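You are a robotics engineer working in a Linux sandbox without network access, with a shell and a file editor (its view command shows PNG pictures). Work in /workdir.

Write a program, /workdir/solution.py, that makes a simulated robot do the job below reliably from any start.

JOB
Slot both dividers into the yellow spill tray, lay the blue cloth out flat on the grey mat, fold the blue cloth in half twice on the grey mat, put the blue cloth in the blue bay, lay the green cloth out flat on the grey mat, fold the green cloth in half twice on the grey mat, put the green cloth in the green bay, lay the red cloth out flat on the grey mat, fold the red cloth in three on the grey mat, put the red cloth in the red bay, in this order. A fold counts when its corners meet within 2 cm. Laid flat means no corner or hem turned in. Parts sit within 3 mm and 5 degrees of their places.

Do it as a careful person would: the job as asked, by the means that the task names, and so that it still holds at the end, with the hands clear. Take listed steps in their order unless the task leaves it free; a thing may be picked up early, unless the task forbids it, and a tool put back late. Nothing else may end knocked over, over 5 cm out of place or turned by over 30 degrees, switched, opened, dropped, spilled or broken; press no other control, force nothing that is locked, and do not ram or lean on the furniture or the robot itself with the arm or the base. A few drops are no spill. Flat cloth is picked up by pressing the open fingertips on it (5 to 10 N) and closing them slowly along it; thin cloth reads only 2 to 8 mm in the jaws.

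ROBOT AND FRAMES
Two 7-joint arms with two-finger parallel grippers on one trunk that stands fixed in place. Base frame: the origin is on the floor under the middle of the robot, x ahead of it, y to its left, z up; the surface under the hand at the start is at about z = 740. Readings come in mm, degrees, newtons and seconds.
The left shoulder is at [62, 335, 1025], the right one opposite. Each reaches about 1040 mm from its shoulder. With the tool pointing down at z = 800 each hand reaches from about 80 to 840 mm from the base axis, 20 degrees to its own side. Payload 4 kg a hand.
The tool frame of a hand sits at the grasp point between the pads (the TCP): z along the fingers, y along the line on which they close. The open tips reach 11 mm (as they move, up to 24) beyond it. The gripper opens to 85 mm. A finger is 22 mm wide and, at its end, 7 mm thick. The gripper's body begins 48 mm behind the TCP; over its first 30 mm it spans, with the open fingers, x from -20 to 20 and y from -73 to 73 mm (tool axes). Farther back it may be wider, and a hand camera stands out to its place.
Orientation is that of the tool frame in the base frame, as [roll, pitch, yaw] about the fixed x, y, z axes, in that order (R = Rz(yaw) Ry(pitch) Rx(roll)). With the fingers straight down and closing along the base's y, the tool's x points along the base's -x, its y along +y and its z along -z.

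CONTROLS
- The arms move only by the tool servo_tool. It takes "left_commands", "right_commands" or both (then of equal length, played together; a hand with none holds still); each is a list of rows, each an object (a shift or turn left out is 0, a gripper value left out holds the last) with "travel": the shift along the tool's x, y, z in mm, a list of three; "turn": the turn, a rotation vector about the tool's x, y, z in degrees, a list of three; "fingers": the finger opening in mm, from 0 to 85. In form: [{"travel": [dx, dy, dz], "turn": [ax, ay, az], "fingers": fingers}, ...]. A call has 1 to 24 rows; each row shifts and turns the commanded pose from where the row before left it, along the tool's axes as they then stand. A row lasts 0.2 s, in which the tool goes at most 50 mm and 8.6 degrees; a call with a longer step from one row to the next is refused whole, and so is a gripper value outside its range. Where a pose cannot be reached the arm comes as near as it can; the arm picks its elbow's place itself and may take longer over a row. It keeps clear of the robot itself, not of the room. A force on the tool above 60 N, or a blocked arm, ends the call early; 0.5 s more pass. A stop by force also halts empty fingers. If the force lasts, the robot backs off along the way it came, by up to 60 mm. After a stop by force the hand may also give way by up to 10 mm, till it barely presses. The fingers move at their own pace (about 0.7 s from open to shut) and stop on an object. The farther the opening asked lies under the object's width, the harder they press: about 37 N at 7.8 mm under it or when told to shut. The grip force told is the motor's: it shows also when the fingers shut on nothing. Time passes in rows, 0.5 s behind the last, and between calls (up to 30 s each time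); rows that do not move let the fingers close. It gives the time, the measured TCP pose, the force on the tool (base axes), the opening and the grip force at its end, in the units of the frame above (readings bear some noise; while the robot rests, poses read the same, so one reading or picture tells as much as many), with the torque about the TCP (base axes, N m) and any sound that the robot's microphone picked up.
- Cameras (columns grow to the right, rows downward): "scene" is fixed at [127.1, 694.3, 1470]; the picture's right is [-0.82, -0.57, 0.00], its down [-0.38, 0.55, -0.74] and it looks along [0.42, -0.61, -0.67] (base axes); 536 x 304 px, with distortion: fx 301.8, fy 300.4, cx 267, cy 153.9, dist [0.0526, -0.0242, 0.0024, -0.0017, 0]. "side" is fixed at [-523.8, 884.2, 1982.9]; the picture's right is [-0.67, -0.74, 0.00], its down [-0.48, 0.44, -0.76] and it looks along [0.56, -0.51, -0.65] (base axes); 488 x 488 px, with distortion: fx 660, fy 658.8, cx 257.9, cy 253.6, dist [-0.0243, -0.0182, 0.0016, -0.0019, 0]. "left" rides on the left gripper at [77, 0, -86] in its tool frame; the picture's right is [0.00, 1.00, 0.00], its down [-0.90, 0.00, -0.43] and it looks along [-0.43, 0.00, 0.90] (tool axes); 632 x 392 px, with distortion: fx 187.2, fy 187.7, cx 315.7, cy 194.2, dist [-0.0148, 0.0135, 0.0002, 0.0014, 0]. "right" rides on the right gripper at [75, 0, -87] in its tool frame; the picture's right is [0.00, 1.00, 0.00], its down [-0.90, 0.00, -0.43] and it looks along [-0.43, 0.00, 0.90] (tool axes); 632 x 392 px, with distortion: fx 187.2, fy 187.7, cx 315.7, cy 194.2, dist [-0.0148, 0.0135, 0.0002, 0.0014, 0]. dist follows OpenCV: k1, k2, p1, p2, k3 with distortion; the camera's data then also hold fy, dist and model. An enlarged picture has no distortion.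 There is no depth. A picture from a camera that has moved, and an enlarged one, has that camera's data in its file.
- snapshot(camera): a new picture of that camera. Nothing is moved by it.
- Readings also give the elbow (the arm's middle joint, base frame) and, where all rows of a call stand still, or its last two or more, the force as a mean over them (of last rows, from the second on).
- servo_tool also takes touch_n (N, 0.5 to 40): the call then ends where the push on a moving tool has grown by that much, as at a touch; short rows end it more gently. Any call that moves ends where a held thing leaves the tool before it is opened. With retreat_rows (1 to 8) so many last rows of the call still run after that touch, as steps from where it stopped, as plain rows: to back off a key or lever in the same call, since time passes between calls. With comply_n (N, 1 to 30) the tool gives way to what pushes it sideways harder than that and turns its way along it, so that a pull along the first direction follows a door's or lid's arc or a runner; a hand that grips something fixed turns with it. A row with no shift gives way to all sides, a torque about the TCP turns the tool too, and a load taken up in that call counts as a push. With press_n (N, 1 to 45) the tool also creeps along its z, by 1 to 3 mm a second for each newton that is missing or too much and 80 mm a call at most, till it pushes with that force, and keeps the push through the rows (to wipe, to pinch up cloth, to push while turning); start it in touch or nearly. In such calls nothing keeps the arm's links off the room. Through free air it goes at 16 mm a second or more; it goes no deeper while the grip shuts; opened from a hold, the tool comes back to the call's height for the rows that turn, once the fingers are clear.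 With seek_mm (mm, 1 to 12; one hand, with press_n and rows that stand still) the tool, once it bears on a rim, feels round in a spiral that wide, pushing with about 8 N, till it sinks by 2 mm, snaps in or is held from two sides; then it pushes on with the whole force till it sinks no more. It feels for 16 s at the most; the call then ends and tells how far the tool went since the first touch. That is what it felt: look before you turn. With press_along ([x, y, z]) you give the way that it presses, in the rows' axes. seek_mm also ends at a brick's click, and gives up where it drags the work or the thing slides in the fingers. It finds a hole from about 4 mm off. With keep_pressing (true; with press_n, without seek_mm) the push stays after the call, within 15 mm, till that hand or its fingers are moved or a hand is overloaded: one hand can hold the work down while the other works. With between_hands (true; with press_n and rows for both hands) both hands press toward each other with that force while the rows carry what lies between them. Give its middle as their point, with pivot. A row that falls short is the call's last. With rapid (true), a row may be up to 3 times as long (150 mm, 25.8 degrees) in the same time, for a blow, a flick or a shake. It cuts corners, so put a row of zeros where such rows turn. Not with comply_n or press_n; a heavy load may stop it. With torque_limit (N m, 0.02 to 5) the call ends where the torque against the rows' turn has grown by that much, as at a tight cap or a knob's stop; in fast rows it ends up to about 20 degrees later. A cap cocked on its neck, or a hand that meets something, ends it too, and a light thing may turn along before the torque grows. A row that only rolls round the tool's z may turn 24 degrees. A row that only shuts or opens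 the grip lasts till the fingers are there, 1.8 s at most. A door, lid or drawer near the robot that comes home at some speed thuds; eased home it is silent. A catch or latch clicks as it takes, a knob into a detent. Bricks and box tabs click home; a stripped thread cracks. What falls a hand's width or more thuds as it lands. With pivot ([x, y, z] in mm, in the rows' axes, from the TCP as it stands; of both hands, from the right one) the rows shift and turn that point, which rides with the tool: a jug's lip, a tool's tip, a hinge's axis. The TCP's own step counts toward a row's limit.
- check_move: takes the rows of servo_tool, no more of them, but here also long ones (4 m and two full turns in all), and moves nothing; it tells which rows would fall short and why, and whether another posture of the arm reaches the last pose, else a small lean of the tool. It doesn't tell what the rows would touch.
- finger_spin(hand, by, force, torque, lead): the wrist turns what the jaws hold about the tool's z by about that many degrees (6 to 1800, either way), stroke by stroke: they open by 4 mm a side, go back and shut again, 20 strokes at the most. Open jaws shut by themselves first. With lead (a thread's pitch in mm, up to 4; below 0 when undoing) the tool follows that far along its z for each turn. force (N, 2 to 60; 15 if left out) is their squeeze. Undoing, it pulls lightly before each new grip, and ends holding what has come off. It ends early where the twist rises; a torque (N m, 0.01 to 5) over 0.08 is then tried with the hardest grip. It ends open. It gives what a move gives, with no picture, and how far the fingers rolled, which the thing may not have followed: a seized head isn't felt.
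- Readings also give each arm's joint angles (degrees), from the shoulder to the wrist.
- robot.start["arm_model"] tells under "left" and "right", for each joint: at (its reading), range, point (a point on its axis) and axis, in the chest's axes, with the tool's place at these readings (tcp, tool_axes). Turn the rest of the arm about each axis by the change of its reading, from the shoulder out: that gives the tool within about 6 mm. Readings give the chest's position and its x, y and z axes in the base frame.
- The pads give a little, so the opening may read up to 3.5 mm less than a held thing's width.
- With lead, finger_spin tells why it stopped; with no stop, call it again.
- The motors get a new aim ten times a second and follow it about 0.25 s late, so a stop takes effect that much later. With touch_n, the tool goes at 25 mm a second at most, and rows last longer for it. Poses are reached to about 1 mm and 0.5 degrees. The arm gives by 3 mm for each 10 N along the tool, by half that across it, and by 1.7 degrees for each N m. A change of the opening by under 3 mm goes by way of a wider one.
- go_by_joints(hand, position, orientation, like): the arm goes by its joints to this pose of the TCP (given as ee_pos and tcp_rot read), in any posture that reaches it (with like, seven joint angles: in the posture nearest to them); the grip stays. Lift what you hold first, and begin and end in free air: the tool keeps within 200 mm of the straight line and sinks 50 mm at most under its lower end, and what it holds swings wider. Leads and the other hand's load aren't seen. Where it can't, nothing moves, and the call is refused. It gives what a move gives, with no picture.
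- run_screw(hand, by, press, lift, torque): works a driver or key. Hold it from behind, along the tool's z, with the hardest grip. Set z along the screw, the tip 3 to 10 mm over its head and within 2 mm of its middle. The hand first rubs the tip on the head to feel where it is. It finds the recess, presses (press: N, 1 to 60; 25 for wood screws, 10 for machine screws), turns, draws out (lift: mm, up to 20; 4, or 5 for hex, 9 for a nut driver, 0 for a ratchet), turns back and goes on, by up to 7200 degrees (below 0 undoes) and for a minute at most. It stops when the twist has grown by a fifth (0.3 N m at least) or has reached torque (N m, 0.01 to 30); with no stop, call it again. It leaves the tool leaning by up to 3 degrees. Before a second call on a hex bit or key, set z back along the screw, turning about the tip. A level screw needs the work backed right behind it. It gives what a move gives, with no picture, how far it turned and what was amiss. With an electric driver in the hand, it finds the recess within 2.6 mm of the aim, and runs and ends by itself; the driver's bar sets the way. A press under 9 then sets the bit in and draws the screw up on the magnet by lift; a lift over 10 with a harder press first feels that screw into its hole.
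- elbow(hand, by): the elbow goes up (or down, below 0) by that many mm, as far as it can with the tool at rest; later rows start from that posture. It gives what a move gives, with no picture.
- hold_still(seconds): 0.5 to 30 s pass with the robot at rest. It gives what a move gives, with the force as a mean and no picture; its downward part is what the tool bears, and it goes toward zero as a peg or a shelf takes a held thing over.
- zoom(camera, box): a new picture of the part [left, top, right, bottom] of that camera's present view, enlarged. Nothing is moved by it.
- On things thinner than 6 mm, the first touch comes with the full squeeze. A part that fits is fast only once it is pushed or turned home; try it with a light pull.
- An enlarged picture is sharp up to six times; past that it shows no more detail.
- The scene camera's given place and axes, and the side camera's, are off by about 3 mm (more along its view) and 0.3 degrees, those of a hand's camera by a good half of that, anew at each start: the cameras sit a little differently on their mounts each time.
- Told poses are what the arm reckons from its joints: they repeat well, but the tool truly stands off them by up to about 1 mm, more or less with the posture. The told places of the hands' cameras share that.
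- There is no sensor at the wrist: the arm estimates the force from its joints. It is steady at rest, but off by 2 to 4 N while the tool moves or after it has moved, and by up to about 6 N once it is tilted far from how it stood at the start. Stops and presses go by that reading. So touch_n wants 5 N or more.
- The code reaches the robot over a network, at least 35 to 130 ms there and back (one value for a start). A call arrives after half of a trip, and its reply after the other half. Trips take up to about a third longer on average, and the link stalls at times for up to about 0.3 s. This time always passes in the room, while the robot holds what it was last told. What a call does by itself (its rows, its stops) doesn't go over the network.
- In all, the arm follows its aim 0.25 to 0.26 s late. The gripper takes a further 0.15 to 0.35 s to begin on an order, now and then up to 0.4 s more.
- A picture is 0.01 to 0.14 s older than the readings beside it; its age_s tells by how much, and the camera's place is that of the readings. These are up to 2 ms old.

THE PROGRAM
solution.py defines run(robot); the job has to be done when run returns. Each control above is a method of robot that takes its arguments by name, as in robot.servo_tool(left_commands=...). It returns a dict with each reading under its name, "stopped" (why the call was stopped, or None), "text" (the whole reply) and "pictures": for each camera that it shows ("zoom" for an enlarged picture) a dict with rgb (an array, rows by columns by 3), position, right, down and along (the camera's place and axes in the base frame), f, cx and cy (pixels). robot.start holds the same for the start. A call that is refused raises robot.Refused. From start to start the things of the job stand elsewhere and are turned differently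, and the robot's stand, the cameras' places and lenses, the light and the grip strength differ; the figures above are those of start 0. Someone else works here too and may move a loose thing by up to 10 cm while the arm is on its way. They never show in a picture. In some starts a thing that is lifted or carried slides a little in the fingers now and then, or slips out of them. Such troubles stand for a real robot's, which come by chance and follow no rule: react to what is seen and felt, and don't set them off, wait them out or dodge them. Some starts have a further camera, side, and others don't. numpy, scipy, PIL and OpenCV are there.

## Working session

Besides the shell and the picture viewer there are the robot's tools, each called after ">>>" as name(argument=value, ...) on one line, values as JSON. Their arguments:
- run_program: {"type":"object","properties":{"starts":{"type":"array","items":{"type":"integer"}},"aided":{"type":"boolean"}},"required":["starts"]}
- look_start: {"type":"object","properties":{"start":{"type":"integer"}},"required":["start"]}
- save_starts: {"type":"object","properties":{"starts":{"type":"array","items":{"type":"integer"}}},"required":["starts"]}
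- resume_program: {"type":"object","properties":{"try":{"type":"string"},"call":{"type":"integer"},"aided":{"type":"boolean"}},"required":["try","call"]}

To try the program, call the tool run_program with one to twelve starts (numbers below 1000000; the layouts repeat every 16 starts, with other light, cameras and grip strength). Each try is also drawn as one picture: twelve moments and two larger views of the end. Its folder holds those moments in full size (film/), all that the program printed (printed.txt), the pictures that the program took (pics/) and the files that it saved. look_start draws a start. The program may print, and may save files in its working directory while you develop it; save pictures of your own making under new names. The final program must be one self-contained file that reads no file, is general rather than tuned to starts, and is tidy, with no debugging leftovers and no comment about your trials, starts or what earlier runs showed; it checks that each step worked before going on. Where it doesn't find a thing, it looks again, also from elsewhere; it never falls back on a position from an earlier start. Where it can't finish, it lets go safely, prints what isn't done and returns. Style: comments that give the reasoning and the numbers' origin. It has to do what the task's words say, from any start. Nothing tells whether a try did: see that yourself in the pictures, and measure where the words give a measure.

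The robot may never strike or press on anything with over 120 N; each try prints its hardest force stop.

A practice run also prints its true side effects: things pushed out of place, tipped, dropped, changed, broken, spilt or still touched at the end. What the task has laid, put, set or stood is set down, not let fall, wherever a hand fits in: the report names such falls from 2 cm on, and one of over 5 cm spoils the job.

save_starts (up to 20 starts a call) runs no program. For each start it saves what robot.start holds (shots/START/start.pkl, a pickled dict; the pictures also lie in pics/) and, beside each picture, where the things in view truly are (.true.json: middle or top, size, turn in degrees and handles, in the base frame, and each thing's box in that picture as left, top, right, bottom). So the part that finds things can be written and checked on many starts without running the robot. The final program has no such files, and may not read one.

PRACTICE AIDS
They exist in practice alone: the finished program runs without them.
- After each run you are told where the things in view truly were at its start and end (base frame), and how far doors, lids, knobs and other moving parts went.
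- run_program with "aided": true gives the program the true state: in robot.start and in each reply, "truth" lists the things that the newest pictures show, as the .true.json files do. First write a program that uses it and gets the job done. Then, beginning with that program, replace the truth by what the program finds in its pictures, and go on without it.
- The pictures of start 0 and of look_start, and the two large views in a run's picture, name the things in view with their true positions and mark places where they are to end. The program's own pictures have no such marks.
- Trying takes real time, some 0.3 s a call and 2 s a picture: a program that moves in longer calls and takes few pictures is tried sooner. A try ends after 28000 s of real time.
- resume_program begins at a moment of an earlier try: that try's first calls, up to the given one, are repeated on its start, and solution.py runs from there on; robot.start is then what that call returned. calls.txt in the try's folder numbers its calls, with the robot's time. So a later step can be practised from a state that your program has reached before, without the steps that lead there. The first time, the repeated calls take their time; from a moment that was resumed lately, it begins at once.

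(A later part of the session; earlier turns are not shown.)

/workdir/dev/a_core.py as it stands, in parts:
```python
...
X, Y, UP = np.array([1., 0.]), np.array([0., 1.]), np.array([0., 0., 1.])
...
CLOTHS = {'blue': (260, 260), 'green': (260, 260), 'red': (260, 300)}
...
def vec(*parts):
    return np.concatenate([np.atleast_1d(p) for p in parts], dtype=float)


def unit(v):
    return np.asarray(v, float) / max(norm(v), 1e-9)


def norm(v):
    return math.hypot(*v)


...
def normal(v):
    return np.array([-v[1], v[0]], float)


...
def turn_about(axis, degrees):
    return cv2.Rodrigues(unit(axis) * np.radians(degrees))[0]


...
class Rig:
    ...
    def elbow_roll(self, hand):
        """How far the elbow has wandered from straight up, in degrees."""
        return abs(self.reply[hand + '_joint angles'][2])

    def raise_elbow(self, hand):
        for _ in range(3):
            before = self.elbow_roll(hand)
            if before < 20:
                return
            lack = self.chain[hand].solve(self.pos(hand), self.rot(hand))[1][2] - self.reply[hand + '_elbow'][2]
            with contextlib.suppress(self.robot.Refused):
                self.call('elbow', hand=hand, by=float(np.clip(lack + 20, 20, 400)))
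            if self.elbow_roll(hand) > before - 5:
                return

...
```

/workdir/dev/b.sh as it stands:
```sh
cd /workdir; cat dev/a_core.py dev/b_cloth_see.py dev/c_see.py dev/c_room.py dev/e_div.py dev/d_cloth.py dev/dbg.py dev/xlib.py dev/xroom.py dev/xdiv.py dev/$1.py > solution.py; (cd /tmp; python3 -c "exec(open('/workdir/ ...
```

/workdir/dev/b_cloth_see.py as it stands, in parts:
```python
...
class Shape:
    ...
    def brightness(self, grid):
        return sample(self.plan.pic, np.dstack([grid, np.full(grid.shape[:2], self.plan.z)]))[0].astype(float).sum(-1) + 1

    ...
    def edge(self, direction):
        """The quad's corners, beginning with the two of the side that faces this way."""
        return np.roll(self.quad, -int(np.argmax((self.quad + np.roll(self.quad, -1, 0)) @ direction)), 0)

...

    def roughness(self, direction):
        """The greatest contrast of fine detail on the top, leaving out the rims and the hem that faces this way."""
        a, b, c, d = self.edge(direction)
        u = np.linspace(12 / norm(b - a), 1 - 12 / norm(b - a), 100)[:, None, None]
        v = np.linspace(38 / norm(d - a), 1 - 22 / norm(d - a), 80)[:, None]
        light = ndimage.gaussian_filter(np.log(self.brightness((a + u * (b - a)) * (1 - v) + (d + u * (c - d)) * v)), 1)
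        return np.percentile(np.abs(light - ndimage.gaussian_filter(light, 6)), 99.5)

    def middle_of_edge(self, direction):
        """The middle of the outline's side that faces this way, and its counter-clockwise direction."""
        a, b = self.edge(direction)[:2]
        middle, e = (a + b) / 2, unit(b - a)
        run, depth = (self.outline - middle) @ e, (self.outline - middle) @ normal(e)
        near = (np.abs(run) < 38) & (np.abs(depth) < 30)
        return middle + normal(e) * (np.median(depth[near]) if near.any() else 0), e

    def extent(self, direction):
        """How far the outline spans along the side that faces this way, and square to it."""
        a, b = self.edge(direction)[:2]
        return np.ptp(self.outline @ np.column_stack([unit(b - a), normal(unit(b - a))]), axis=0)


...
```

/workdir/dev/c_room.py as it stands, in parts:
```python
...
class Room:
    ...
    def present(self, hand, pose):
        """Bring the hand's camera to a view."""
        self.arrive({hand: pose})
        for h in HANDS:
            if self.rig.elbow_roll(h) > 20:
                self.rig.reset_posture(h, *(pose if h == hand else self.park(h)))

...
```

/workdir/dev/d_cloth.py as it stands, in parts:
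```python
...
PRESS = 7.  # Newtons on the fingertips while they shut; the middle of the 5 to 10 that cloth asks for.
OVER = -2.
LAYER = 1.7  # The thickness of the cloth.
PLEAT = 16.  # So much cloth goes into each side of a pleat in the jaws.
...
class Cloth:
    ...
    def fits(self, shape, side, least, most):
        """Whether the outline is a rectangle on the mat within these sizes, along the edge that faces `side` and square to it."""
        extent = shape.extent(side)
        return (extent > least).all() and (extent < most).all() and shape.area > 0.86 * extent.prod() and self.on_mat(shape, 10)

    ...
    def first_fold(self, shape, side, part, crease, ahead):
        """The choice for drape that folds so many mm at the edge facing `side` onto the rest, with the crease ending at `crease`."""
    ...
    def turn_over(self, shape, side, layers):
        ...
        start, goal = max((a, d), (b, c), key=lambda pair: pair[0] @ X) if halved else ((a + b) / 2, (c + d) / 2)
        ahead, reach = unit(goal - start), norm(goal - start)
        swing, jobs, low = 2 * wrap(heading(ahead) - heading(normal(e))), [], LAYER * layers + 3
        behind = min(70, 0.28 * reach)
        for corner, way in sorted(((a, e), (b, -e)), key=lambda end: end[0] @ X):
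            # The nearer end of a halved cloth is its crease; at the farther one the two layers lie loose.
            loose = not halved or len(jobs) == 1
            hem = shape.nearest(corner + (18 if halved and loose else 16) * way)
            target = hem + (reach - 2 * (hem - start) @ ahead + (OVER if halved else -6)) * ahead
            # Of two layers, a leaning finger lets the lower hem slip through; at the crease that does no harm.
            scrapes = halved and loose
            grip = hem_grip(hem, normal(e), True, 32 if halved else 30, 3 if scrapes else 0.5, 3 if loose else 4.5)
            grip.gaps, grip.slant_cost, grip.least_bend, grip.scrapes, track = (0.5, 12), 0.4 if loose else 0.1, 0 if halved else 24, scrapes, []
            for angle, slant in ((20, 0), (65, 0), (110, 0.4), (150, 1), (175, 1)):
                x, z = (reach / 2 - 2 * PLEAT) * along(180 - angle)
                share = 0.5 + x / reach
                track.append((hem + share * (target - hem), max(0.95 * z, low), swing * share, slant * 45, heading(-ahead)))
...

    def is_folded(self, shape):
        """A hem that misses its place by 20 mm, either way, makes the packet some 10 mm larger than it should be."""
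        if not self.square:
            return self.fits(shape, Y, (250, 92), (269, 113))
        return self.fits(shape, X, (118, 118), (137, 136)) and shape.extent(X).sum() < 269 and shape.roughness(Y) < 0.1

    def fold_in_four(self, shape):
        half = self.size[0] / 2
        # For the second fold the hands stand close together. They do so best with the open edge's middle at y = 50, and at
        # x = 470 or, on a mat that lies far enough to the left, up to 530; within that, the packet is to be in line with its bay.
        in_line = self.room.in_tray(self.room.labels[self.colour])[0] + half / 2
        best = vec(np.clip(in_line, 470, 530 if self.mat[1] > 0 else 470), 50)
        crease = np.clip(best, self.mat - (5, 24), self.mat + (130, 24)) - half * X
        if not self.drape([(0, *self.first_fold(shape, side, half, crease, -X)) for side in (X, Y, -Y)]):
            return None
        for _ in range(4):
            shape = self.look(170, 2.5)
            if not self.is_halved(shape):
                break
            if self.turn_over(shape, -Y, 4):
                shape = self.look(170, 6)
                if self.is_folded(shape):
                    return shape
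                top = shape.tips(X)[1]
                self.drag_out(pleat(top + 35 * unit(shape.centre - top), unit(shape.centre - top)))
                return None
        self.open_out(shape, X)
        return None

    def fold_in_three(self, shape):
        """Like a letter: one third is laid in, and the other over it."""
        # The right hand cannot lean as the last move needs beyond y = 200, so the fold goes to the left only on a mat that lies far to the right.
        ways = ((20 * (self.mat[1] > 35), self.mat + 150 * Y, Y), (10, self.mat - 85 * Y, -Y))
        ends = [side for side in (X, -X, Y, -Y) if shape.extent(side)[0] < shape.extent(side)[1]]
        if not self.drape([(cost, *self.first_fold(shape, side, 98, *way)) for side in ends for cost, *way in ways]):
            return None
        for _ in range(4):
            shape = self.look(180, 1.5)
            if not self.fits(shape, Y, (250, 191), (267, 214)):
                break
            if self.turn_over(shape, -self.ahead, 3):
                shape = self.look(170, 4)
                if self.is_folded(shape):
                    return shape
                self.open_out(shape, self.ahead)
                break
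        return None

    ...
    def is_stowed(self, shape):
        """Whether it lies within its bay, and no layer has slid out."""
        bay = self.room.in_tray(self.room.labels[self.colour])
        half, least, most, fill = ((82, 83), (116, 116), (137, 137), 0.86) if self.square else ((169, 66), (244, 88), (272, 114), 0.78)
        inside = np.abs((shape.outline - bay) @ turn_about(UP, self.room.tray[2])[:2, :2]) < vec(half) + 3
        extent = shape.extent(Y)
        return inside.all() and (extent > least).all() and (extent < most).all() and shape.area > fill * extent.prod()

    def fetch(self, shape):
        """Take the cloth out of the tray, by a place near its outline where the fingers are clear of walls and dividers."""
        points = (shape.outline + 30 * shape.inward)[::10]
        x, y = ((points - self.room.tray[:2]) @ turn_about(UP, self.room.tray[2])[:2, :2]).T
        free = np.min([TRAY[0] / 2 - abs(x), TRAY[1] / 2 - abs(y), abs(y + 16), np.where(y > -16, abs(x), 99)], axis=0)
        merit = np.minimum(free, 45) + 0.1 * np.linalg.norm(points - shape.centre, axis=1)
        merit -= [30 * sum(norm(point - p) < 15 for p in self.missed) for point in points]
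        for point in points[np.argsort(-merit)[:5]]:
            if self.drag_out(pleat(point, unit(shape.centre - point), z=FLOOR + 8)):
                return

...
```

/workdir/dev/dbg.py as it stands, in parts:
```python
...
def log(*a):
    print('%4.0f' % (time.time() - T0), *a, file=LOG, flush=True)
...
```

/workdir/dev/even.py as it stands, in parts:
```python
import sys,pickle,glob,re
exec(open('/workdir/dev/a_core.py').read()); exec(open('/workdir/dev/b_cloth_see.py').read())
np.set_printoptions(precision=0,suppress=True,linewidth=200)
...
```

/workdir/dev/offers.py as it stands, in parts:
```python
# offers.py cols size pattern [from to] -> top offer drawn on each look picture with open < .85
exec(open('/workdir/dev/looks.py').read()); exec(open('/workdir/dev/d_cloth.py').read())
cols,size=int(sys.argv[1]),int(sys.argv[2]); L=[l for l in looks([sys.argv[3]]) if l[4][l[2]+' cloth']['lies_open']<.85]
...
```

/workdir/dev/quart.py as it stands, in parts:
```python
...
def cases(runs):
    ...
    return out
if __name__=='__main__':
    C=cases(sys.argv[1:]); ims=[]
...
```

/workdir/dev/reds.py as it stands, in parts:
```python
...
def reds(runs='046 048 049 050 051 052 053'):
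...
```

```bash
cd /workdir; cat > /tmp/q6.py <<'EOF'
import sys; sys.argv=['x']
exec(open('/workdir/dev/quart.py').read().split("if __name__")[0])
C=cases(['045','046','047','048','049','053'])
for bay in (False,True):
    print('BAY' if bay else 'MAT')
    for c in sorted([c for c in C if c['bay']==bay and c['d']<45],key=lambda c:c['d']):
        s=c['s']; K=c['K']; a,b=s.edge(Y)[:2]; e=unit(b-a); n=normal(e)
        us=np.arange(5,60.); vs=np.arange(5,60.)
        light=ndimage.gaussian_filter(np.log(s.brightness(a+us[:,None,None]*e+vs[:,None]*n)),1); R=np.abs(light-ndimage.gaussian_filter(light,6))
        U,V=np.meshgrid(us,vs,indexing='ij'); rr=np.hypot(U,V)
        zs=[round(float(R[(np.minimum(U,V)>=m)&(rr<45)].max()),2) for m in (9,12,15,18)]
        o=K[:,2].argsort()[::-1]
        print(c['name'].ljust(12),'d %2d'%c['d'],zs,'ext %.0f %.0f'%tuple(s.extent(X)),[(round((P[:2]-a)@e),round((P[:2]-a)@n),int(P[2]-742)) for P in K[o]])
EOF
python3 /tmp/q6.py
```

```text
MAT
/045:0:47    d  5 [0.07, 0.06, 0.06, 0.04] ext 129 130 [(6, 6, 12), (5, 1, 4), (6, 3, 2), (6, 1, 0)]
053:64:169   d  6 [0.04, 0.03, 0.03, 0.03] ext 130 130 [(3, 4, 16), (6, -2, 7), (4, -1, 6), (6, 3, 4)]
053:66:57    d  8 [0.05, 0.03, 0.03, 0.03] ext 129 135 [(-1, 3, 14), (0, -1, 6), (6, 0, 3), (7, 3, 0)]
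053:66:174   d  8 [0.15, 0.07, 0.06, 0.06] ext 131 136 [(1, 9, 22), (3, 1, 8), (5, 6, 6), (9, 6, 0)]
048:14:178   d 10 [0.06, 0.06, 0.06, 0.04] ext 126 134 [(5, 7, 4), (3, 14, 3), (5, 4, 1), (7, 14, 0)]
053:64:180   d 10 [0.04, 0.03, 0.03, 0.03] ext 131 132 [(4, 8, 16), (8, -2, 7), (6, -1, 6), (9, 5, 4)]
053:49:55    d 10 [0.05, 0.05, 0.05, 0.05] ext 126 133 [(4, 2, 17), (0, 3, 11), (-2, 10, 2), (4, 10, 0)]
053:58:263   d 11 [0.09, 0.08, 0.05, 0.04] ext 123 132 [(12, 4, 17), (1, 4, 4), (3, 0, 4), (5, -1, 0)]
/045:8:77    d 12 [0.17, 0.13, 0.05, 0.05] ext 129 132 [(9, 2, 17), (1, 11, 6), (2, 11, 0), (7, 1, 0)]
048:16:65    d 12 [0.03, 0.03, 0.03, 0.02] ext 132 132 [(5, 5, 11), (6, 2, 10), (6, 14, 3), (11, 13, 0)]
/046:3:70    d 12 [0.09, 0.09, 0.08, 0.04] ext 130 133 [(10, -1, 14), (10, -7, 4), (-1, -2, 3), (0, 0, 0)]
053:64:53    d 13 [0.03, 0.03, 0.03, 0.03] ext 129 133 [(2, 10, 10), (5, 1, 3), (8, -2, 2), (9, 1, 0)]
053:66:273   d 13 [0.07, 0.06, 0.04, 0.04] ext 130 132 [(11, 8, 11), (-1, 2, 11), (0, 7, 5), (2, 9, 3)]
/046:0:142   d 13 [0.07, 0.06, 0.05, 0.05] ext 130 133 [(15, -2, 9), (18, -5, 4), (5, -1, 4), (7, 1, 0)]
053:58:71    d 13 [0.06, 0.06, 0.06, 0.06] ext 131 137 [(1, 1, 18), (8, 5, 12), (-5, 9, 6), (1, 8, 0)]
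/047:6:91    d 14 [0.16, 0.13, 0.13, 0.13] ext 136 136 [(-3, 10, 15), (2, 10, 7), (4, 5, 2), (10, 4, 0)]
048:23:58    d 14 [0.03, 0.03, 0.02, 0.02] ext 133 133 [(6, 1, 11), (2, 6, 8), (2, 15, 2), (9, 15, 0)]
/045:3:48    d 15 [0.15, 0.07, 0.05, 0.04] ext 131 135 [(9, 1, 9), (10, -4, 3), (-2, 5, 2), (1, 3, 0)]
/047:4:68    d 15 [0.18, 0.14, 0.09, 0.08] ext 129 131 [(5, 14, 19), (2, 8, 15), (6, -1, 2), (5, 3, 0)]
048:12:193   d 15 [0.04, 0.04, 0.04, 0.03] ext 133 135 [(10, 0, 9), (1, 5, 6), (7, 12, 4), (7, 15, 0)]
048:20:63    d 15 [0.04, 0.04, 0.04, 0.03] ext 132 139 [(8, 1, 7), (-1, 4, 5), (9, 9, 1), (14, 8, 0)]
048:20:65    d 15 [0.03, 0.03, 0.03, 0.03] ext 132 139 [(8, 1, 7), (-1, 4, 5), (9, 9, 1), (14, 8, 0)]
053:59:73    d 15 [0.11, 0.06, 0.06, 0.06] ext 127 131 [(9, 12, 15), (5, -3, 4), (4, 0, 3), (6, -3, 0)]
/047:5:52    d 16 [0.13, 0.11, 0.09, 0.07] ext 131 134 [(4, 11, 13), (5, 16, 11), (5, 0, 3), (7, 3, 0)]
048:16:169   d 16 [0.11, 0.1, 0.05, 0.05] ext 132 133 [(9, 2, 9), (19, 10, 7), (3, 13, 5), (6, 15, 0)]
053:59:193   d 16 [0.05, 0.05, 0.05, 0.03] ext 131 130 [(16, 4, 18), (4, 2, 5), (2, 12, 0), (7, 6, 0)]
048:22:132   d 16 [0.12, 0.1, 0.1, 0.08] ext 131 132 [(13, 11, 17), (3, 18, 6), (6, 12, 0), (8, 2, 0)]
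048:12:50    d 17 [0.06, 0.06, 0.04, 0.04] ext 133 132 [(0, 4, 8), (-1, 17, 2), (5, 16, 0), (1, 0, 0)]
047:11:75    d 18 [0.11, 0.11, 0.11, 0.11] ext 129 132 [(3, 15, 20), (5, 6, 5), (4, -1, 1), (5, -3, 0)]
045:12:47    d 18 [0.13, 0.13, 0.06, 0.05] ext 133 131 [(15, 9, 9), (5, 4, 8), (7, 11, 2), (0, 20, 0)]
053:50:279   d 19 [0.17, 0.15, 0.08, 0.05] ext 130 136 [(15, 2, 7), (-1, 14, 2), (11, 10, 0), (13, 3, 0)]
048:14:76    d 20 [0.06, 0.04, 0.02, 0.02] ext 133 131 [(2, 22, 5), (7, 21, 3), (9, 4, 3), (8, 2, 0)]
/046:4:122   d 20 [0.17, 0.15, 0.09, 0.07] ext 137 146 [(0, 19, 12), (13, 3, 10), (10, 11, 6), (2, 15, 1)]
046:10:158   d 22 [0.17, 0.1, 0.1, 0.1] ext 128 131 [(16, 16, 29), (14, 2, 15), (0, -1, 8), (6, 0, 0)]
/045:9:49    d 24 [0.08, 0.07, 0.05, 0.03] ext 136 133 [(23, 6, 13), (2, 16, 2), (0, 12, 1), (6, 15, 0)]
048:21:51    d 25 [0.18, 0.16, 0.05, 0.05] ext 137 131 [(4, 6, 9), (3, 0, 5), (5, 25, 2), (11, 25, 0)]
048:21:53    d 25 [0.12, 0.12, 0.05, 0.05] ext 137 131 [(4, 6, 9), (3, 0, 5), (5, 25, 2), (11, 25, 0)]
053:49:222   d 26 [0.12, 0.12, 0.1, 0.04] ext 135 134 [(18, 2, 17), (4, 16, 11), (7, 20, 1), (2, 23, 0)]
/045:1:50    d 26 [0.15, 0.15, 0.09, 0.06] ext 137 140 [(17, 8, 11), (3, 23, 2), (18, 2, 1), (6, 24, 0)]
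048:15:51    d 27 [0.07, 0.06, 0.06, 0.05] ext 137 130 [(8, 13, 5), (5, -2, 4), (-2, 24, 2), (6, 12, 0)]
/045:5:50    d 29 [0.22, 0.22, 0.18, 0.03] ext 139 139 [(15, 0, 7), (2, 27, 2), (14, 4, 1), (2, 27, 0)]
048:17:51    d 30 [0.18, 0.18, 0.1, 0.04] ext 140 138 [(14, 9, 9), (14, 0, 6), (2, 27, 2), (14, 20, 0)]
048:17:53    d 30 [0.18, 0.18, 0.14, 0.04] ext 140 138 [(14, 8, 9), (14, -1, 6), (2, 27, 2), (14, 19, 0)]
048:13:81    d 35 [0.25, 0.25, 0.25, 0.25] ext 129 132 [(32, 20, 40), (3, 0, 13), (0, 13, 1), (3, 7, 0)]
048:13:83    d 35 [0.2, 0.2, 0.2, 0.2] ext 129 132 [(32, 20, 40), (3, 0, 13), (0, 13, 1), (3, 7, 0)]
048:19:50    d 39 [0.04, 0.04, 0.03, 0.03] ext 143 130 [(8, -6, 8), (1, 33, 3), (6, 33, 0), (1, 5, -1)]
048:19:52    d 39 [0.03, 0.03, 0.03, 0.03] ext 142 130 [(9, -7, 8), (0, 31, 3), (5, 31, 0), (1, 3, -1)]
BAY
048:14:187   d  8 [0.08, 0.08, 0.08, 0.08] ext 130 134 [(2, 2, 8), (5, -3, 6), (6, 3, 5), (9, 4, 3)]
053:66:68    d 10 [0.15, 0.09, 0.09, 0.07] ext 123 128 [(0, 4, 19), (0, -2, 9), (2, 0, 5), (5, 8, 3)]
048:23:67    d 12 [0.14, 0.08, 0.07, 0.05] ext 131 127 [(6, 4, 16), (4, 11, 12), (2, 15, 5), (7, 16, 3)]
/045:0:61    d 12 [0.17, 0.17, 0.17, 0.15] ext 130 125 [(1, 12, 16), (2, 0, 6), (-1, 2, 4), (-1, 6, 3)]
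/045:8:90    d 13 [0.48, 0.48, 0.23, 0.11] ext 130 137 [(14, 6, 33), (1, 10, 10), (13, 4, 8), (3, 1, 3)]
053:59:206   d 13 [0.08, 0.07, 0.07, 0.07] ext 127 128 [(13, 6, 21), (2, -1, 10), (0, 4, 4), (1, 0, 3)]
045:12:61    d 13 [0.25, 0.25, 0.24, 0.08] ext 132 126 [(13, 6, 12), (3, 4, 11), (5, 12, 4), (6, 17, 3)]
048:16:74    d 13 [0.13, 0.08, 0.06, 0.04] ext 133 125 [(3, 10, 18), (-1, 17, 11), (0, 18, 5), (1, 23, 4)]
053:64:68    d 13 [0.04, 0.04, 0.04, 0.04] ext 125 132 [(9, 0, 15), (9, -3, 8), (-3, 2, 5), (-3, 4, 3)]
053:64:72    d 13 [0.12, 0.06, 0.05, 0.05] ext 122 131 [(10, -1, 15), (11, -4, 8), (-2, 1, 5), (-1, 3, 3)]
053:64:193   d 13 [0.06, 0.06, 0.06, 0.06] ext 134 131 [(1, 9, 21), (5, -4, 13), (2, 0, 9), (6, 1, 6)]
048:12:59    d 15 [0.17, 0.09, 0.07, 0.05] ext 124 128 [(4, 0, 13), (5, -2, 5), (0, 12, 4), (3, 3, 3)]
053:59:86    d 16 [0.26, 0.12, 0.07, 0.07] ext 127 128 [(7, 9, 19), (0, -5, 7), (2, -2, 5), (0, 0, 3)]
048:22:141   d 16 [0.29, 0.29, 0.29, 0.29] ext 128 128 [(9, 15, 20), (2, 14, 9), (4, 1, 4), (5, -1, 3)]
/045:3:61    d 17 [0.16, 0.08, 0.07, 0.07] ext 132 135 [(15, 3, 14), (15, 8, 6), (4, 2, 4), (3, 16, 4)]
053:66:284   d 17 [0.38, 0.38, 0.38, 0.38] ext 128 129 [(0, 18, 22), (15, 18, 17), (11, 4, 12), (2, 13, 9)]
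048:20:75    d 18 [0.04, 0.04, 0.04, 0.04] ext 130 136 [(7, 0, 9), (0, 6, 7), (18, 2, 3), (11, 8, 3)]
048:14:85    d 18 [0.1, 0.1, 0.05, 0.04] ext 133 128 [(0, 16, 7), (10, 4, 7), (0, 14, 6), (6, -1, 4)]
048:16:178   d 19 [0.42, 0.42, 0.42, 0.42] ext 134 127 [(3, 2, 14), (10, 16, 10), (-1, 16, 8), (-1, 22, 3)]
048:13:92    d 20 [0.22, 0.22, 0.22, 0.22] ext 123 127 [(20, 8, 34), (5, 3, 17), (0, 14, 4), (1, 5, 3)]
/046:0:151   d 22 [0.12, 0.09, 0.06, 0.04] ext 131 133 [(12, 4, 12), (18, -6, 9), (0, 4, 9), (-2, 4, 3)]
046:10:167   d 22 [0.11, 0.11, 0.1, 0.08] ext 131 137 [(11, 15, 22), (13, 5, 16), (4, 4, 8), (26, -1, 3)]
/047:5:64    d 22 [0.14, 0.12, 0.11, 0.1] ext 130 129 [(7, 14, 15), (4, 21, 12), (5, -2, 6), (8, -2, 3)]
053:58:276   d 24 [0.21, 0.21, 0.12, 0.06] ext 128 135 [(23, 5, 18), (0, 8, 10), (11, -3, 6), (-1, 0, 4)]
/047:4:80    d 24 [0.25, 0.25, 0.25, 0.25] ext 129 130 [(2, 20, 19), (1, 15, 17), (4, -4, 5), (4, -4, 3)]
048:19:61    d 25 [0.1, 0.1, 0.06, 0.06] ext 137 127 [(3, 7, 13), (1, 25, 5), (3, 0, 4), (6, 22, 3)]
047:11:87    d 25 [0.37, 0.37, 0.37, 0.37] ext 127 134 [(1, 18, 28), (7, 5, 19), (7, 2, 5), (14, -4, 4)]
048:15:60    d 25 [0.26, 0.26, 0.26, 0.1] ext 141 133 [(12, -7, 12), (18, 9, 11), (4, 17, 4), (8, 7, 3)]
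048:21:62    d 26 [0.25, 0.08, 0.08, 0.07] ext 132 129 [(1, 0, 10), (-1, -3, 8), (2, 21, 4), (6, 22, 3)]
048:17:63    d 28 [0.41, 0.41, 0.41, 0.41] ext 138 134 [(11, 14, 15), (12, 0, 13), (3, 27, 4), (19, 4, 3)]
/045:9:62    d 28 [0.39, 0.17, 0.16, 0.08] ext 134 136 [(28, 7, 19), (10, 2, 5), (1, 17, 4), (14, -4, 3)]
/045:1:63    d 33 [0.21, 0.21, 0.21, 0.2] ext 137 142 [(23, -3, 12), (21, -1, 4), (3, 24, 4), (5, 14, 3)]
/046:3:79    d 34 [0.14, 0.14, 0.14, 0.14] ext 139 127 [(8, 34, 15), (3, 0, 9), (12, 16, 7), (5, 1, 3)]
/045:5:63    d 37 [0.24, 0.24, 0.13, 0.04] ext 137 138 [(18, -2, 11), (18, -1, 4), (5, 32, 4), (8, 20, 3)]
```

```bash
cd /workdir; python3 - <<'EOF'
p='dev/b_cloth_see.py'; s=open(p).read()
old=s[s.index("    def roughness(self, direction):"):s.index("    def middle_of_edge")]
new='''    def detail(self, grid):
        """The fine detail at a grid of points, in log brightness; hems and wrinkles show in it."""
        light = ndimage.gaussian_filter(np.log(self.brightness(grid)), 1)
        return light - ndimage.gaussian_filter(light, 6)

    def roughness(self, direction):
        """The greatest contrast of the top, leaving out the rims and the hem that faces this way."""
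        a, b, c, d = self.edge(direction)
        u = np.linspace(12 / norm(b - a), 1 - 12 / norm(b - a), 100)[:, None, None]
        v = np.linspace(38 / norm(d - a), 1 - 22 / norm(d - a), 80)[:, None]
        return np.percentile(np.abs(self.detail((a + u * (b - a)) * (1 - v) + (d + u * (c - d)) * v)), 99.5)

    def end_details(self, direction, runs, depths):
        """The detail at both ends of the edge that faces this way, the nearer end first, over these ranges of mm along it and in from it."""
        a, b = self.edge(direction)[:2]
        e = unit(b - a)
        return np.array([self.detail(corner + np.arange(*runs)[:, None, None] * way + np.arange(*depths)[:, None] * normal(e))
                         for corner, way in sorted(((a, e), (b, -e)), key=lambda end: end[0] @ X)])

'''
s=s.replace(old,new); open(p,'w').write(s)
p='dev/d_cloth.py'; s=open(p).read()
old=s[s.index("    def is_folded(self, shape):"):s.index("    def fold_in_four")]
new='''    def third_is_in(self, shape):
        """The flap's hem shows as a dark line, which has to lie nearly 100 mm from the crease at both ends."""
        depths = 55 + np.median(shape.end_details(self.ahead, (8, 28), (55, 125)), axis=1).argmin(1)
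        return self.fits(shape, Y, (250, 191), (267, 214)) and (depths >= 88).all()

    def has_curled_corner(self, shape):
        """Whether the top layer's hem shows more than 20 mm from a corner of the packet, where it should lie."""
        if self.square:
            return np.abs(shape.end_details(Y, (5, 60), (5, 60))[1, 10:33, 10:33]).max() > 0.245
        return np.abs(shape.end_details(self.ahead, (9, 32), (21, 55))).max() > 0.165

    def is_folded(self, shape):
        """A hem that misses its place by 20 mm, either way, makes the packet some 10 mm larger than it should be."""
        if self.square:
            neat = self.fits(shape, X, (118, 118), (134.5, 137.5)) and shape.roughness(Y) < 0.1
        else:
            neat = self.fits(shape, Y, (250, 92), (269, 113))
        return neat and not self.has_curled_corner(shape)

'''
s=s.replace(old,new)
s=s.replace("""            if not self.fits(shape, Y, (250, 191), (267, 214)):
                break
""","""            if not self.third_is_in(shape):
                break
""")
s=s.replace("self.first_fold(shape, side, 98, *way)","self.first_fold(shape, side, 99, *way)")
s=s.replace("(OVER if halved else -6)","SHORT").replace("OVER = -2.\n","SHORT = -2.  # A turned hem is aimed this far short of the opposite edge, since it creeps on as it is pressed flat.\n")
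s=s.replace("(reach - 2 * (hem - start) @ ahead + SHORT)","(reach - 2 * (hem - start) @ ahead - SHORT)").replace("SHORT = -2.","SHORT = 2.")
old=s[s.index("        half, least, most, fill ="):s.index("    def fetch")]
new='''        half, least, most = ((82, 83), (116, 116), (137, 135)) if self.square else ((169, 66), (244, 88), (272, 112))
        inside = np.abs((shape.outline - bay) @ turn_about(UP, self.room.tray[2])[:2, :2]) < vec(half) + 3
        extent = shape.extent(Y)
        # The pleat by which it was drawn takes up to a tenth off its area. A layer that lies askew leaves a notch at a corner.
        neat = shape.area > 0.8 * extent.prod() and shape.missing.max() < (11.5 if self.square else 16) and not self.has_curled_corner(shape)
        return inside.all() and (extent > least).all() and (extent < most).all() and neat

'''
s=s.replace(old,new); open(p,'w').write(s)
p='dev/a_core.py'; s=open(p).read()
s=s.replace("            if before < 20:\n","            # A smaller roll costs the elbow too little height for this control to act on.\n            if before < 30:\n"); open(p,'w').write(s)
p='dev/c_room.py'; s=open(p).read()
s=s.replace("            if self.rig.elbow_roll(h) > 20:\n","            if self.rig.elbow_roll(h) > (35 if h == 'left' else 24):\n"); open(p,'w').write(s)
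EOF
cat > /tmp/q7.py <<'EOF'
import sys; sys.argv=['x']
exec(open('/workdir/dev/reds.py').read().split("if __name__")[0])
exec(open('/workdir/dev/quart.py').read().split("if __name__")[0])
exec(''.join(open('/workdir/dev/%s.py'%n).read() for n in 'c_room d_cloth'.split()))
class R: 
    tray=vec(0,0,0); labels={c:vec(0,0) for c in CLOTHS}
    def in_tray(s,o): return s.mat
def mk(col,s):
    r=R(); r.mat=s.centre; return Cloth(None,r,col)
for r in reds():
    c=mk('red',r['r1'][1]); c.ahead=r['sg']*Y; o=[r['name'],c.third_is_in(r['r1'][1]),55+np.median(r['r1'][1].end_details(c.ahead,(8,28),(55,125)),axis=1).argmin(1)]
    c=mk('red',r['r2'][1]); c.ahead=r['sg']*Y; o+=[c.is_folded(r['r2'][1])]
    if r['bay']: c=mk('red',r['bay'][1]); c.ahead=r['sg']*Y; o+=[c.is_stowed(r['bay'][1])]
    print(*o)
C=cases(['045','046','047','048','049','053'])
for bay in (False,True):
    print([(int(c['d']),int(mk(c['col'],c['s']).is_stowed(c['s']) if bay else mk(c['col'],c['s']).is_folded(c['s']))) for c in sorted([c for c in C if c['bay']==bay],key=lambda c:c['d'])])
EOF
python3 /tmp/q7.py; python3 dev/ops.py runs/053_start48 runs/053_start55 | grep -v NOPLAN | cut -c1-170 | head -70
```

```text
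046:11 False [97 76] False
/046:2 False [95 83] True
/046:5 False [89 80] True True
048:13 True [93 95] True False
048:15 True [97 99] True False
048:17 True [100  99] False
048:19 False [96 86] False True
048:21 True [100  95] True False
048:23 True [97 96] True True
049:32 True [96 96] True False
049:33 True [99 98] True True
049:34 True [98 99] False
049:35 True [101  98] True False
049:36 False [84 99] False False
049:38 True [99 97] True False
049:42 True [97 99] True False
049:43 True [97 96] True False
049:43 False [82 96] True False
053:50 True [95 97] True True
053:52 True [120  97] False False
[(5, 1), (6, 1), (8, 1), (8, 1), (10, 1), (10, 1), (10, 0), (11, 1), (12, 1), (12, 1), (12, 1), (13, 1), (13, 1), (13, 1), (13, 1), (14, 0), (14, 1), (15, 1), (15, 1), (15, 1), (15, 0), (15, 0), (15, 1), (16, 1), (16, 1), (16, 1), (16, 1), (17, 1), (18, 1), (18, 1), (19, 1), (20, 1), (20, 0), (22, 1), (24, 0), (25, 0), (25, 0), (26, 0), (26, 0), (27, 0), (29, 0), (30, 0), (30, 0), (35, 0), (35, 1), (39, 0), (39, 0), (76, 0), (98, 0), (118, 0), (122, 0), (138, 0), (138, 0), (152, 0), (156, 0), (158, 0), (159, 0), (168, 0), (170, 0)]
[(8, 1), (10, 1), (12, 1), (12, 1), (13, 1), (13, 1), (13, 1), (13, 1), (13, 1), (13, 1), (13, 1), (15, 1), (16, 1), (16, 1), (17, 1), (17, 0), (18, 0), (18, 1), (19, 0), (20, 1), (22, 0), (22, 1), (22, 1), (24, 0), (24, 0), (25, 1), (25, 0), (25, 0), (26, 1), (28, 0), (28, 0), (33, 0), (34, 0), (37, 0), (110, 0), (137, 1), (151, 1)]

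== 053_start48 ['636.2']  begin red  > 0.27;
   lay232 R32L8 0.9,7.9@1,3:20,21 s317 r0.0,2.9 > 0.5 !left hand out of reach, approached as fa !left hand out of reach, approached as fa;
   lay205 R8L8 2.4,7.7@0,3:19,20 s214 r1.5,2.9 > 0.87 | 265 294 253 231 m 1 9 24 1 !right hand out of reach, approached as f;
   lay212W R16L24 5.5,2.0@1,2:10,22 r3.3,1.5 > 0.97 z 0 16 12 1 | 256 286 257 299 m 3 25 3 4 !left hand out of reach, approached as fa !right hand out of reach, approache
   lay268W L8R8 2.4,2.0@3,2:16,11 r0.0,1.5 > 0.94 z 11 3 8 16 | 298 249 286 256 m 1 21 1 7 !right hand out of reach, approached as f;
   smooth20 L1 >;
   smooth7 L1 > 0.95 z 11 1 7 16 | 297 247 291 260 m 0 22 2 5 !left hand out of reach, approached as fa;
   lay256W L8R8 1.5,2.9@0,1:15,6 r0.0,0.0 > 0.98 z 3 13 6 1 | 300 254 287 257 m 5 2 19 1 !right hand out of reach, approached as f !right hand out of reach, approached as
   lay269W L8R16 2.4,2.0@3,2:18,14 r1.5,1.5 > 0.98 z 5 2 9 13 | 296 254 297 258 m 1 21 3 1 !right hand out of reach, approached as f !right hand out of reach, approached 
   smooth21 L1 > 0.86 | 256 303 259 226 m 12 16 6 1;
   lay183 R2L2 2.4,2.0@2,1:19,39 s181 r1.5,1.1 > 0.95 z 1 19 10 0 | 297 254 284 256 m 6 7 24 1 !right hand out of reach, approached as f;
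   lay272W L2R2 2.4,2.4@3,2:13,13 r1.5,1.5 > 0.98 z 10 6 9 14 | 295 253 295 257 m 1 17 3 1 !left hand out of reach, approached as fa;
   smooth17 L1 > 0.97 z 10 1 8 14 | 293 250 299 258 m 0 18 0 2;
   lay269W R8L8 2.0,2.0@2,3:18,14 r2.0,0.0 > 0.94 z 1 17 3 1 | 237 297 253 285 m 1 22 4 4 !right hand out of reach, approached as f;
   lay255W L8R8 2.4,2.4@3,2:13,25 r1.5,1.5 > 0.97 z 10 5 3 13 | 296 255 293 255 m 1 18 4 1;
   smooth18 L1 > 0.97 z 11 2 6 13 | 295 252 297 257 m 0 18 2 1 !left hand out of reach, approached as fa;
   lay266W R8L8 2.0,5.5@2,3:21,15 r1.5,1.5 > 0.9 | 292 227 295 231 m 2 0 21 3 !left hand out of reach, approached as fa;
   lay271W L8R8 4.0,2.0@3,2:22,16 r2.4,1.1 > 0.85 !right hand out of reach, approached as f !TROUBLE time;
== 053_start55 ['621.9']  begin red  > 0.24;
   lay232 L2R8 2.2,3.3@3,1:20,17 s248 r1.5,9.2 > 0.39;
   lay356 R0L0 5.9,3.3@1,3:39,14 s284 > 0.31;
   lay356 R0L0 3.3,3.3@1,3:51,17 s273 > 0.33;
   lay173 R8L2 2.2,3.0@0,3:10,14 s177 r1.9,2.2 > 0.4 !right hand out of reach, approached as f !left hand out of reach, approached as fa;
   lay356 R0L0 2.2,6.3@1,3:17,27 s305 > 0.44;
   lay187 L8R2 2.2,8.1@2,1:23,2 s191 r1.5,2.2 > 0.85 !right hand out of reach, approached as f;
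   lay228 R8L8 2.2,2.2@2,3:14,15 s242 r1.5,2.2 > 0.84;
   lay232T L0R0 2.2,1.9@0,1:26,10 s233 r1.9,0.0 > 0.71 !left hand out of reach, approached as fa !left hand out of reach, approached as fa !right hand out of reach, appro
   lay259W R8L8 2.2,2.2@2,3:16,29 r2.2,2.2 > 0.78;
   lay240 L2R2 8.1,2.2@0,1:10,14 s239 r3.0,2.2 > 0.72 !left hand out of reach, approached as fa !right hand out of reach, approached as f !right hand out of reach, approa
   lay265W L8R8 3.0,2.2@3,2:31,46 r3.0,0.0 > 0.77 !left hand out of reach, approached as fa !left hand out of reach, approached as fa !TROUBLE time;
```

```bash
cd /workdir; grep -n "zoom left" runs/053_start48/log.txt | awk '{print $3}' | tr -d '#' | tail -13 | head -12 | xargs -I{} printf "runs/053_start48/p%03d.pkl " {} > /tmp/l; HALF=185 python3 dev/show.py 4 420 $(cat /tmp/l); cat /tmp/l
```

```text
runs/053_start48/p154.pkl runs/053_start48/p167.pkl runs/053_start48/p000.pkl runs/053_start48/p000.pkl runs/053_start48/p000.pkl runs/053_start48/p000.pkl runs/053_start48/p000.pkl runs/053_start48/p000.pkl runs/053_start48/p000.pkl runs/053_start48/p000.pkl runs/053_start48/p000.pkl runs/053_start48/p000.pkl printf: ‘zoom’: expected a numeric value
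printf: ‘zoom’: expected a numeric value
printf: ‘zoom’: expected a numeric value
printf: ‘zoom’: expected a numeric value
printf: ‘zoom’: expected a numeric value
printf: ‘zoom’: expected a numeric value
printf: ‘zoom’: expected a numeric value
printf: ‘zoom’: expected a numeric value
printf: ‘zoom’: expected a numeric value
printf: ‘zoom’: expected a numeric value
Traceback (most recent call last):
  File "/workdir/dev/show.py", line 6, in <module>
    D=pickle.load(open(f,'rb')); p=D['pic']
                  ~~~~^^^^^^^^
FileNotFoundError: [Errno 2] No such file or directory: 'runs/053_start48/p000.pkl'
```

View /tmp/m.png

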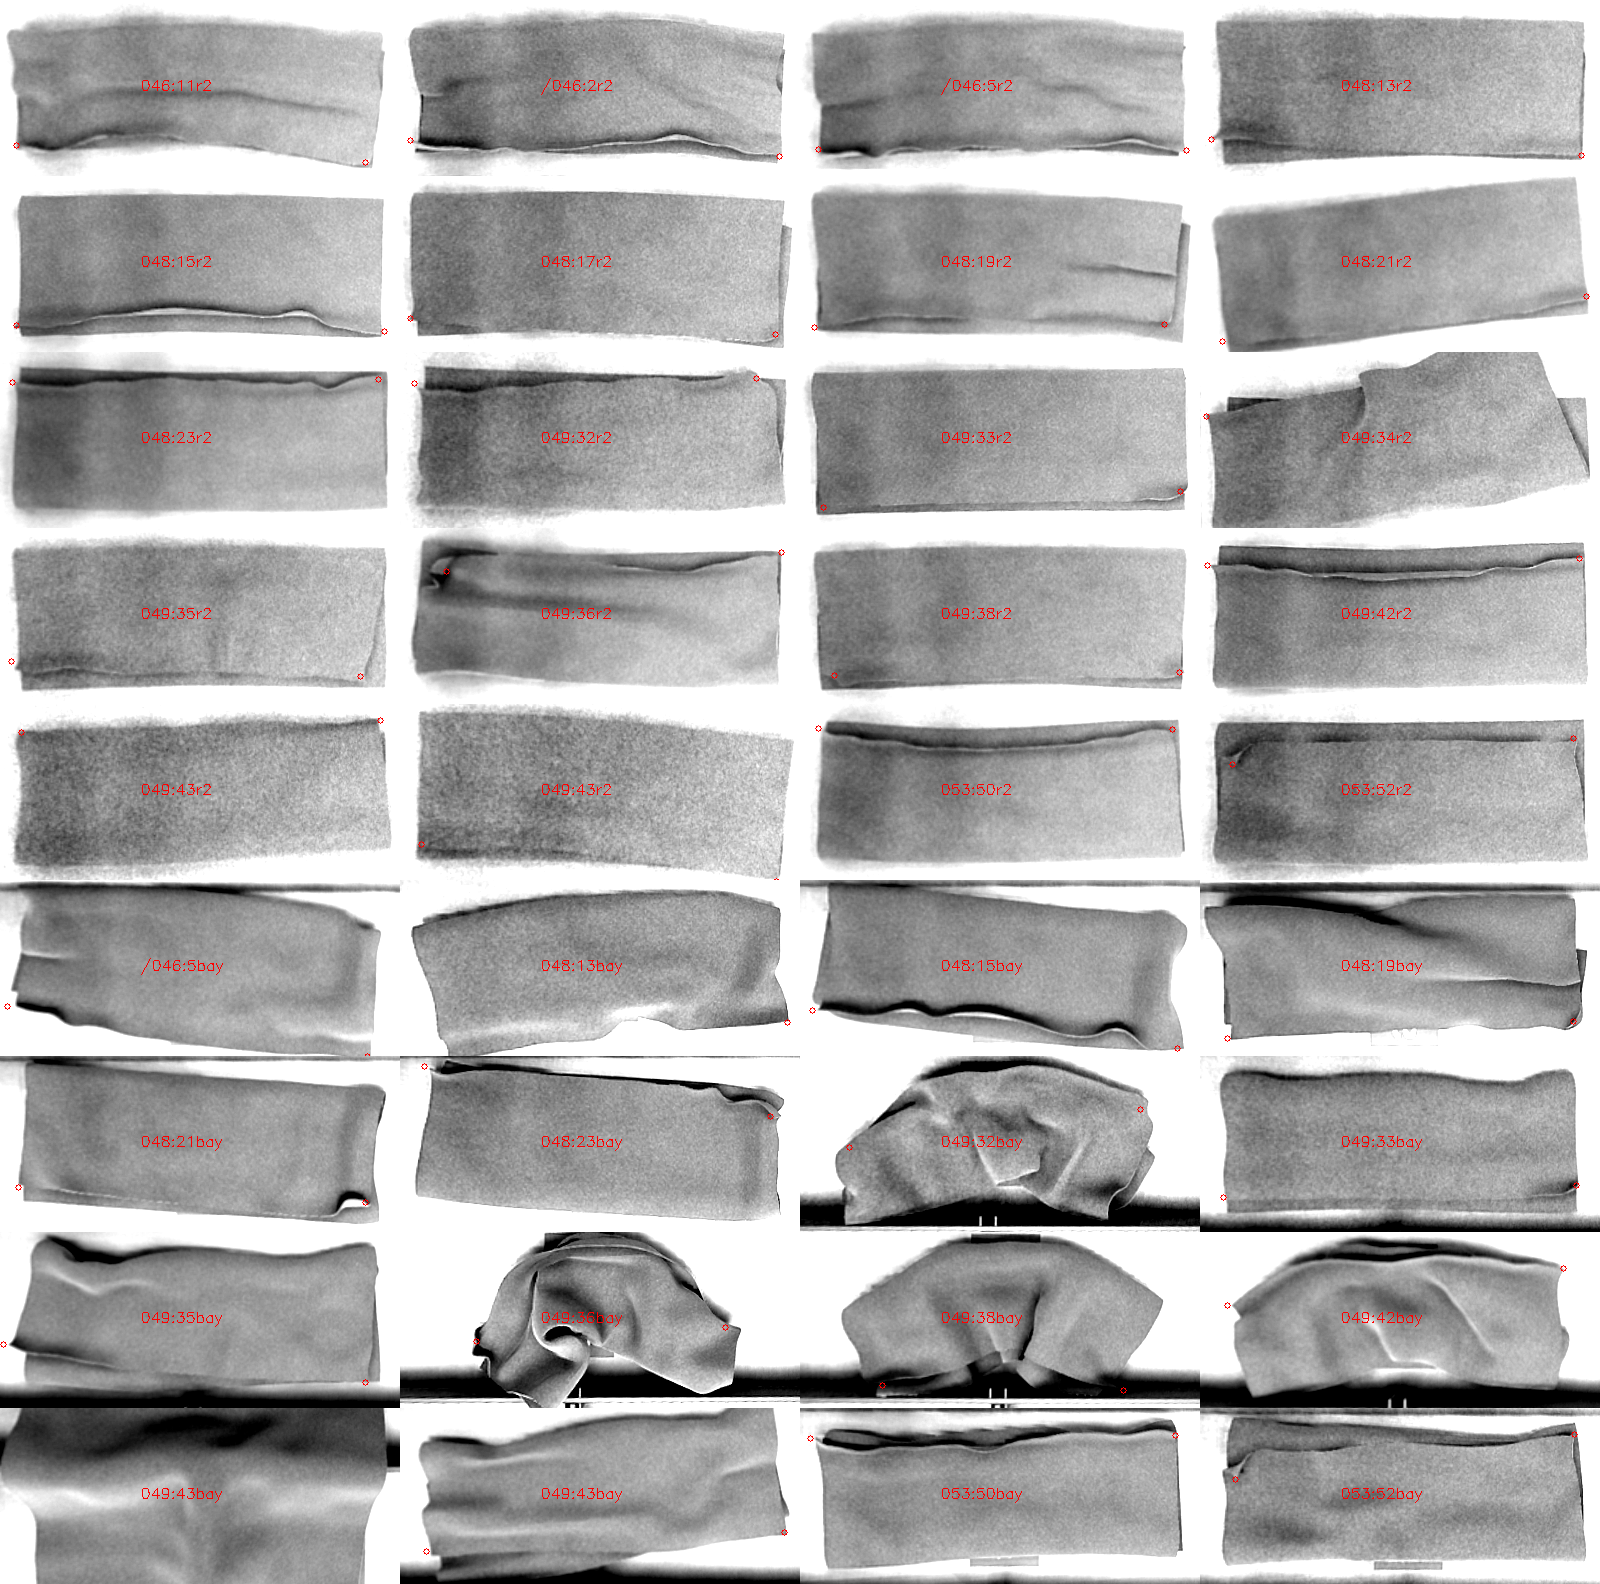

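```bash
cd /workdir; grep -o "#[0-9]* zoom left" runs/053_start48/log.txt | tr -d '#' | awk '{printf "runs/053_start48/p%03d.pkl\n",$1}' | tail -13 | head -12 > /tmp/l; HALF=185 python3 dev/show.py 4 400 $(cat /tmp/l)
```

```text
(no output)
```

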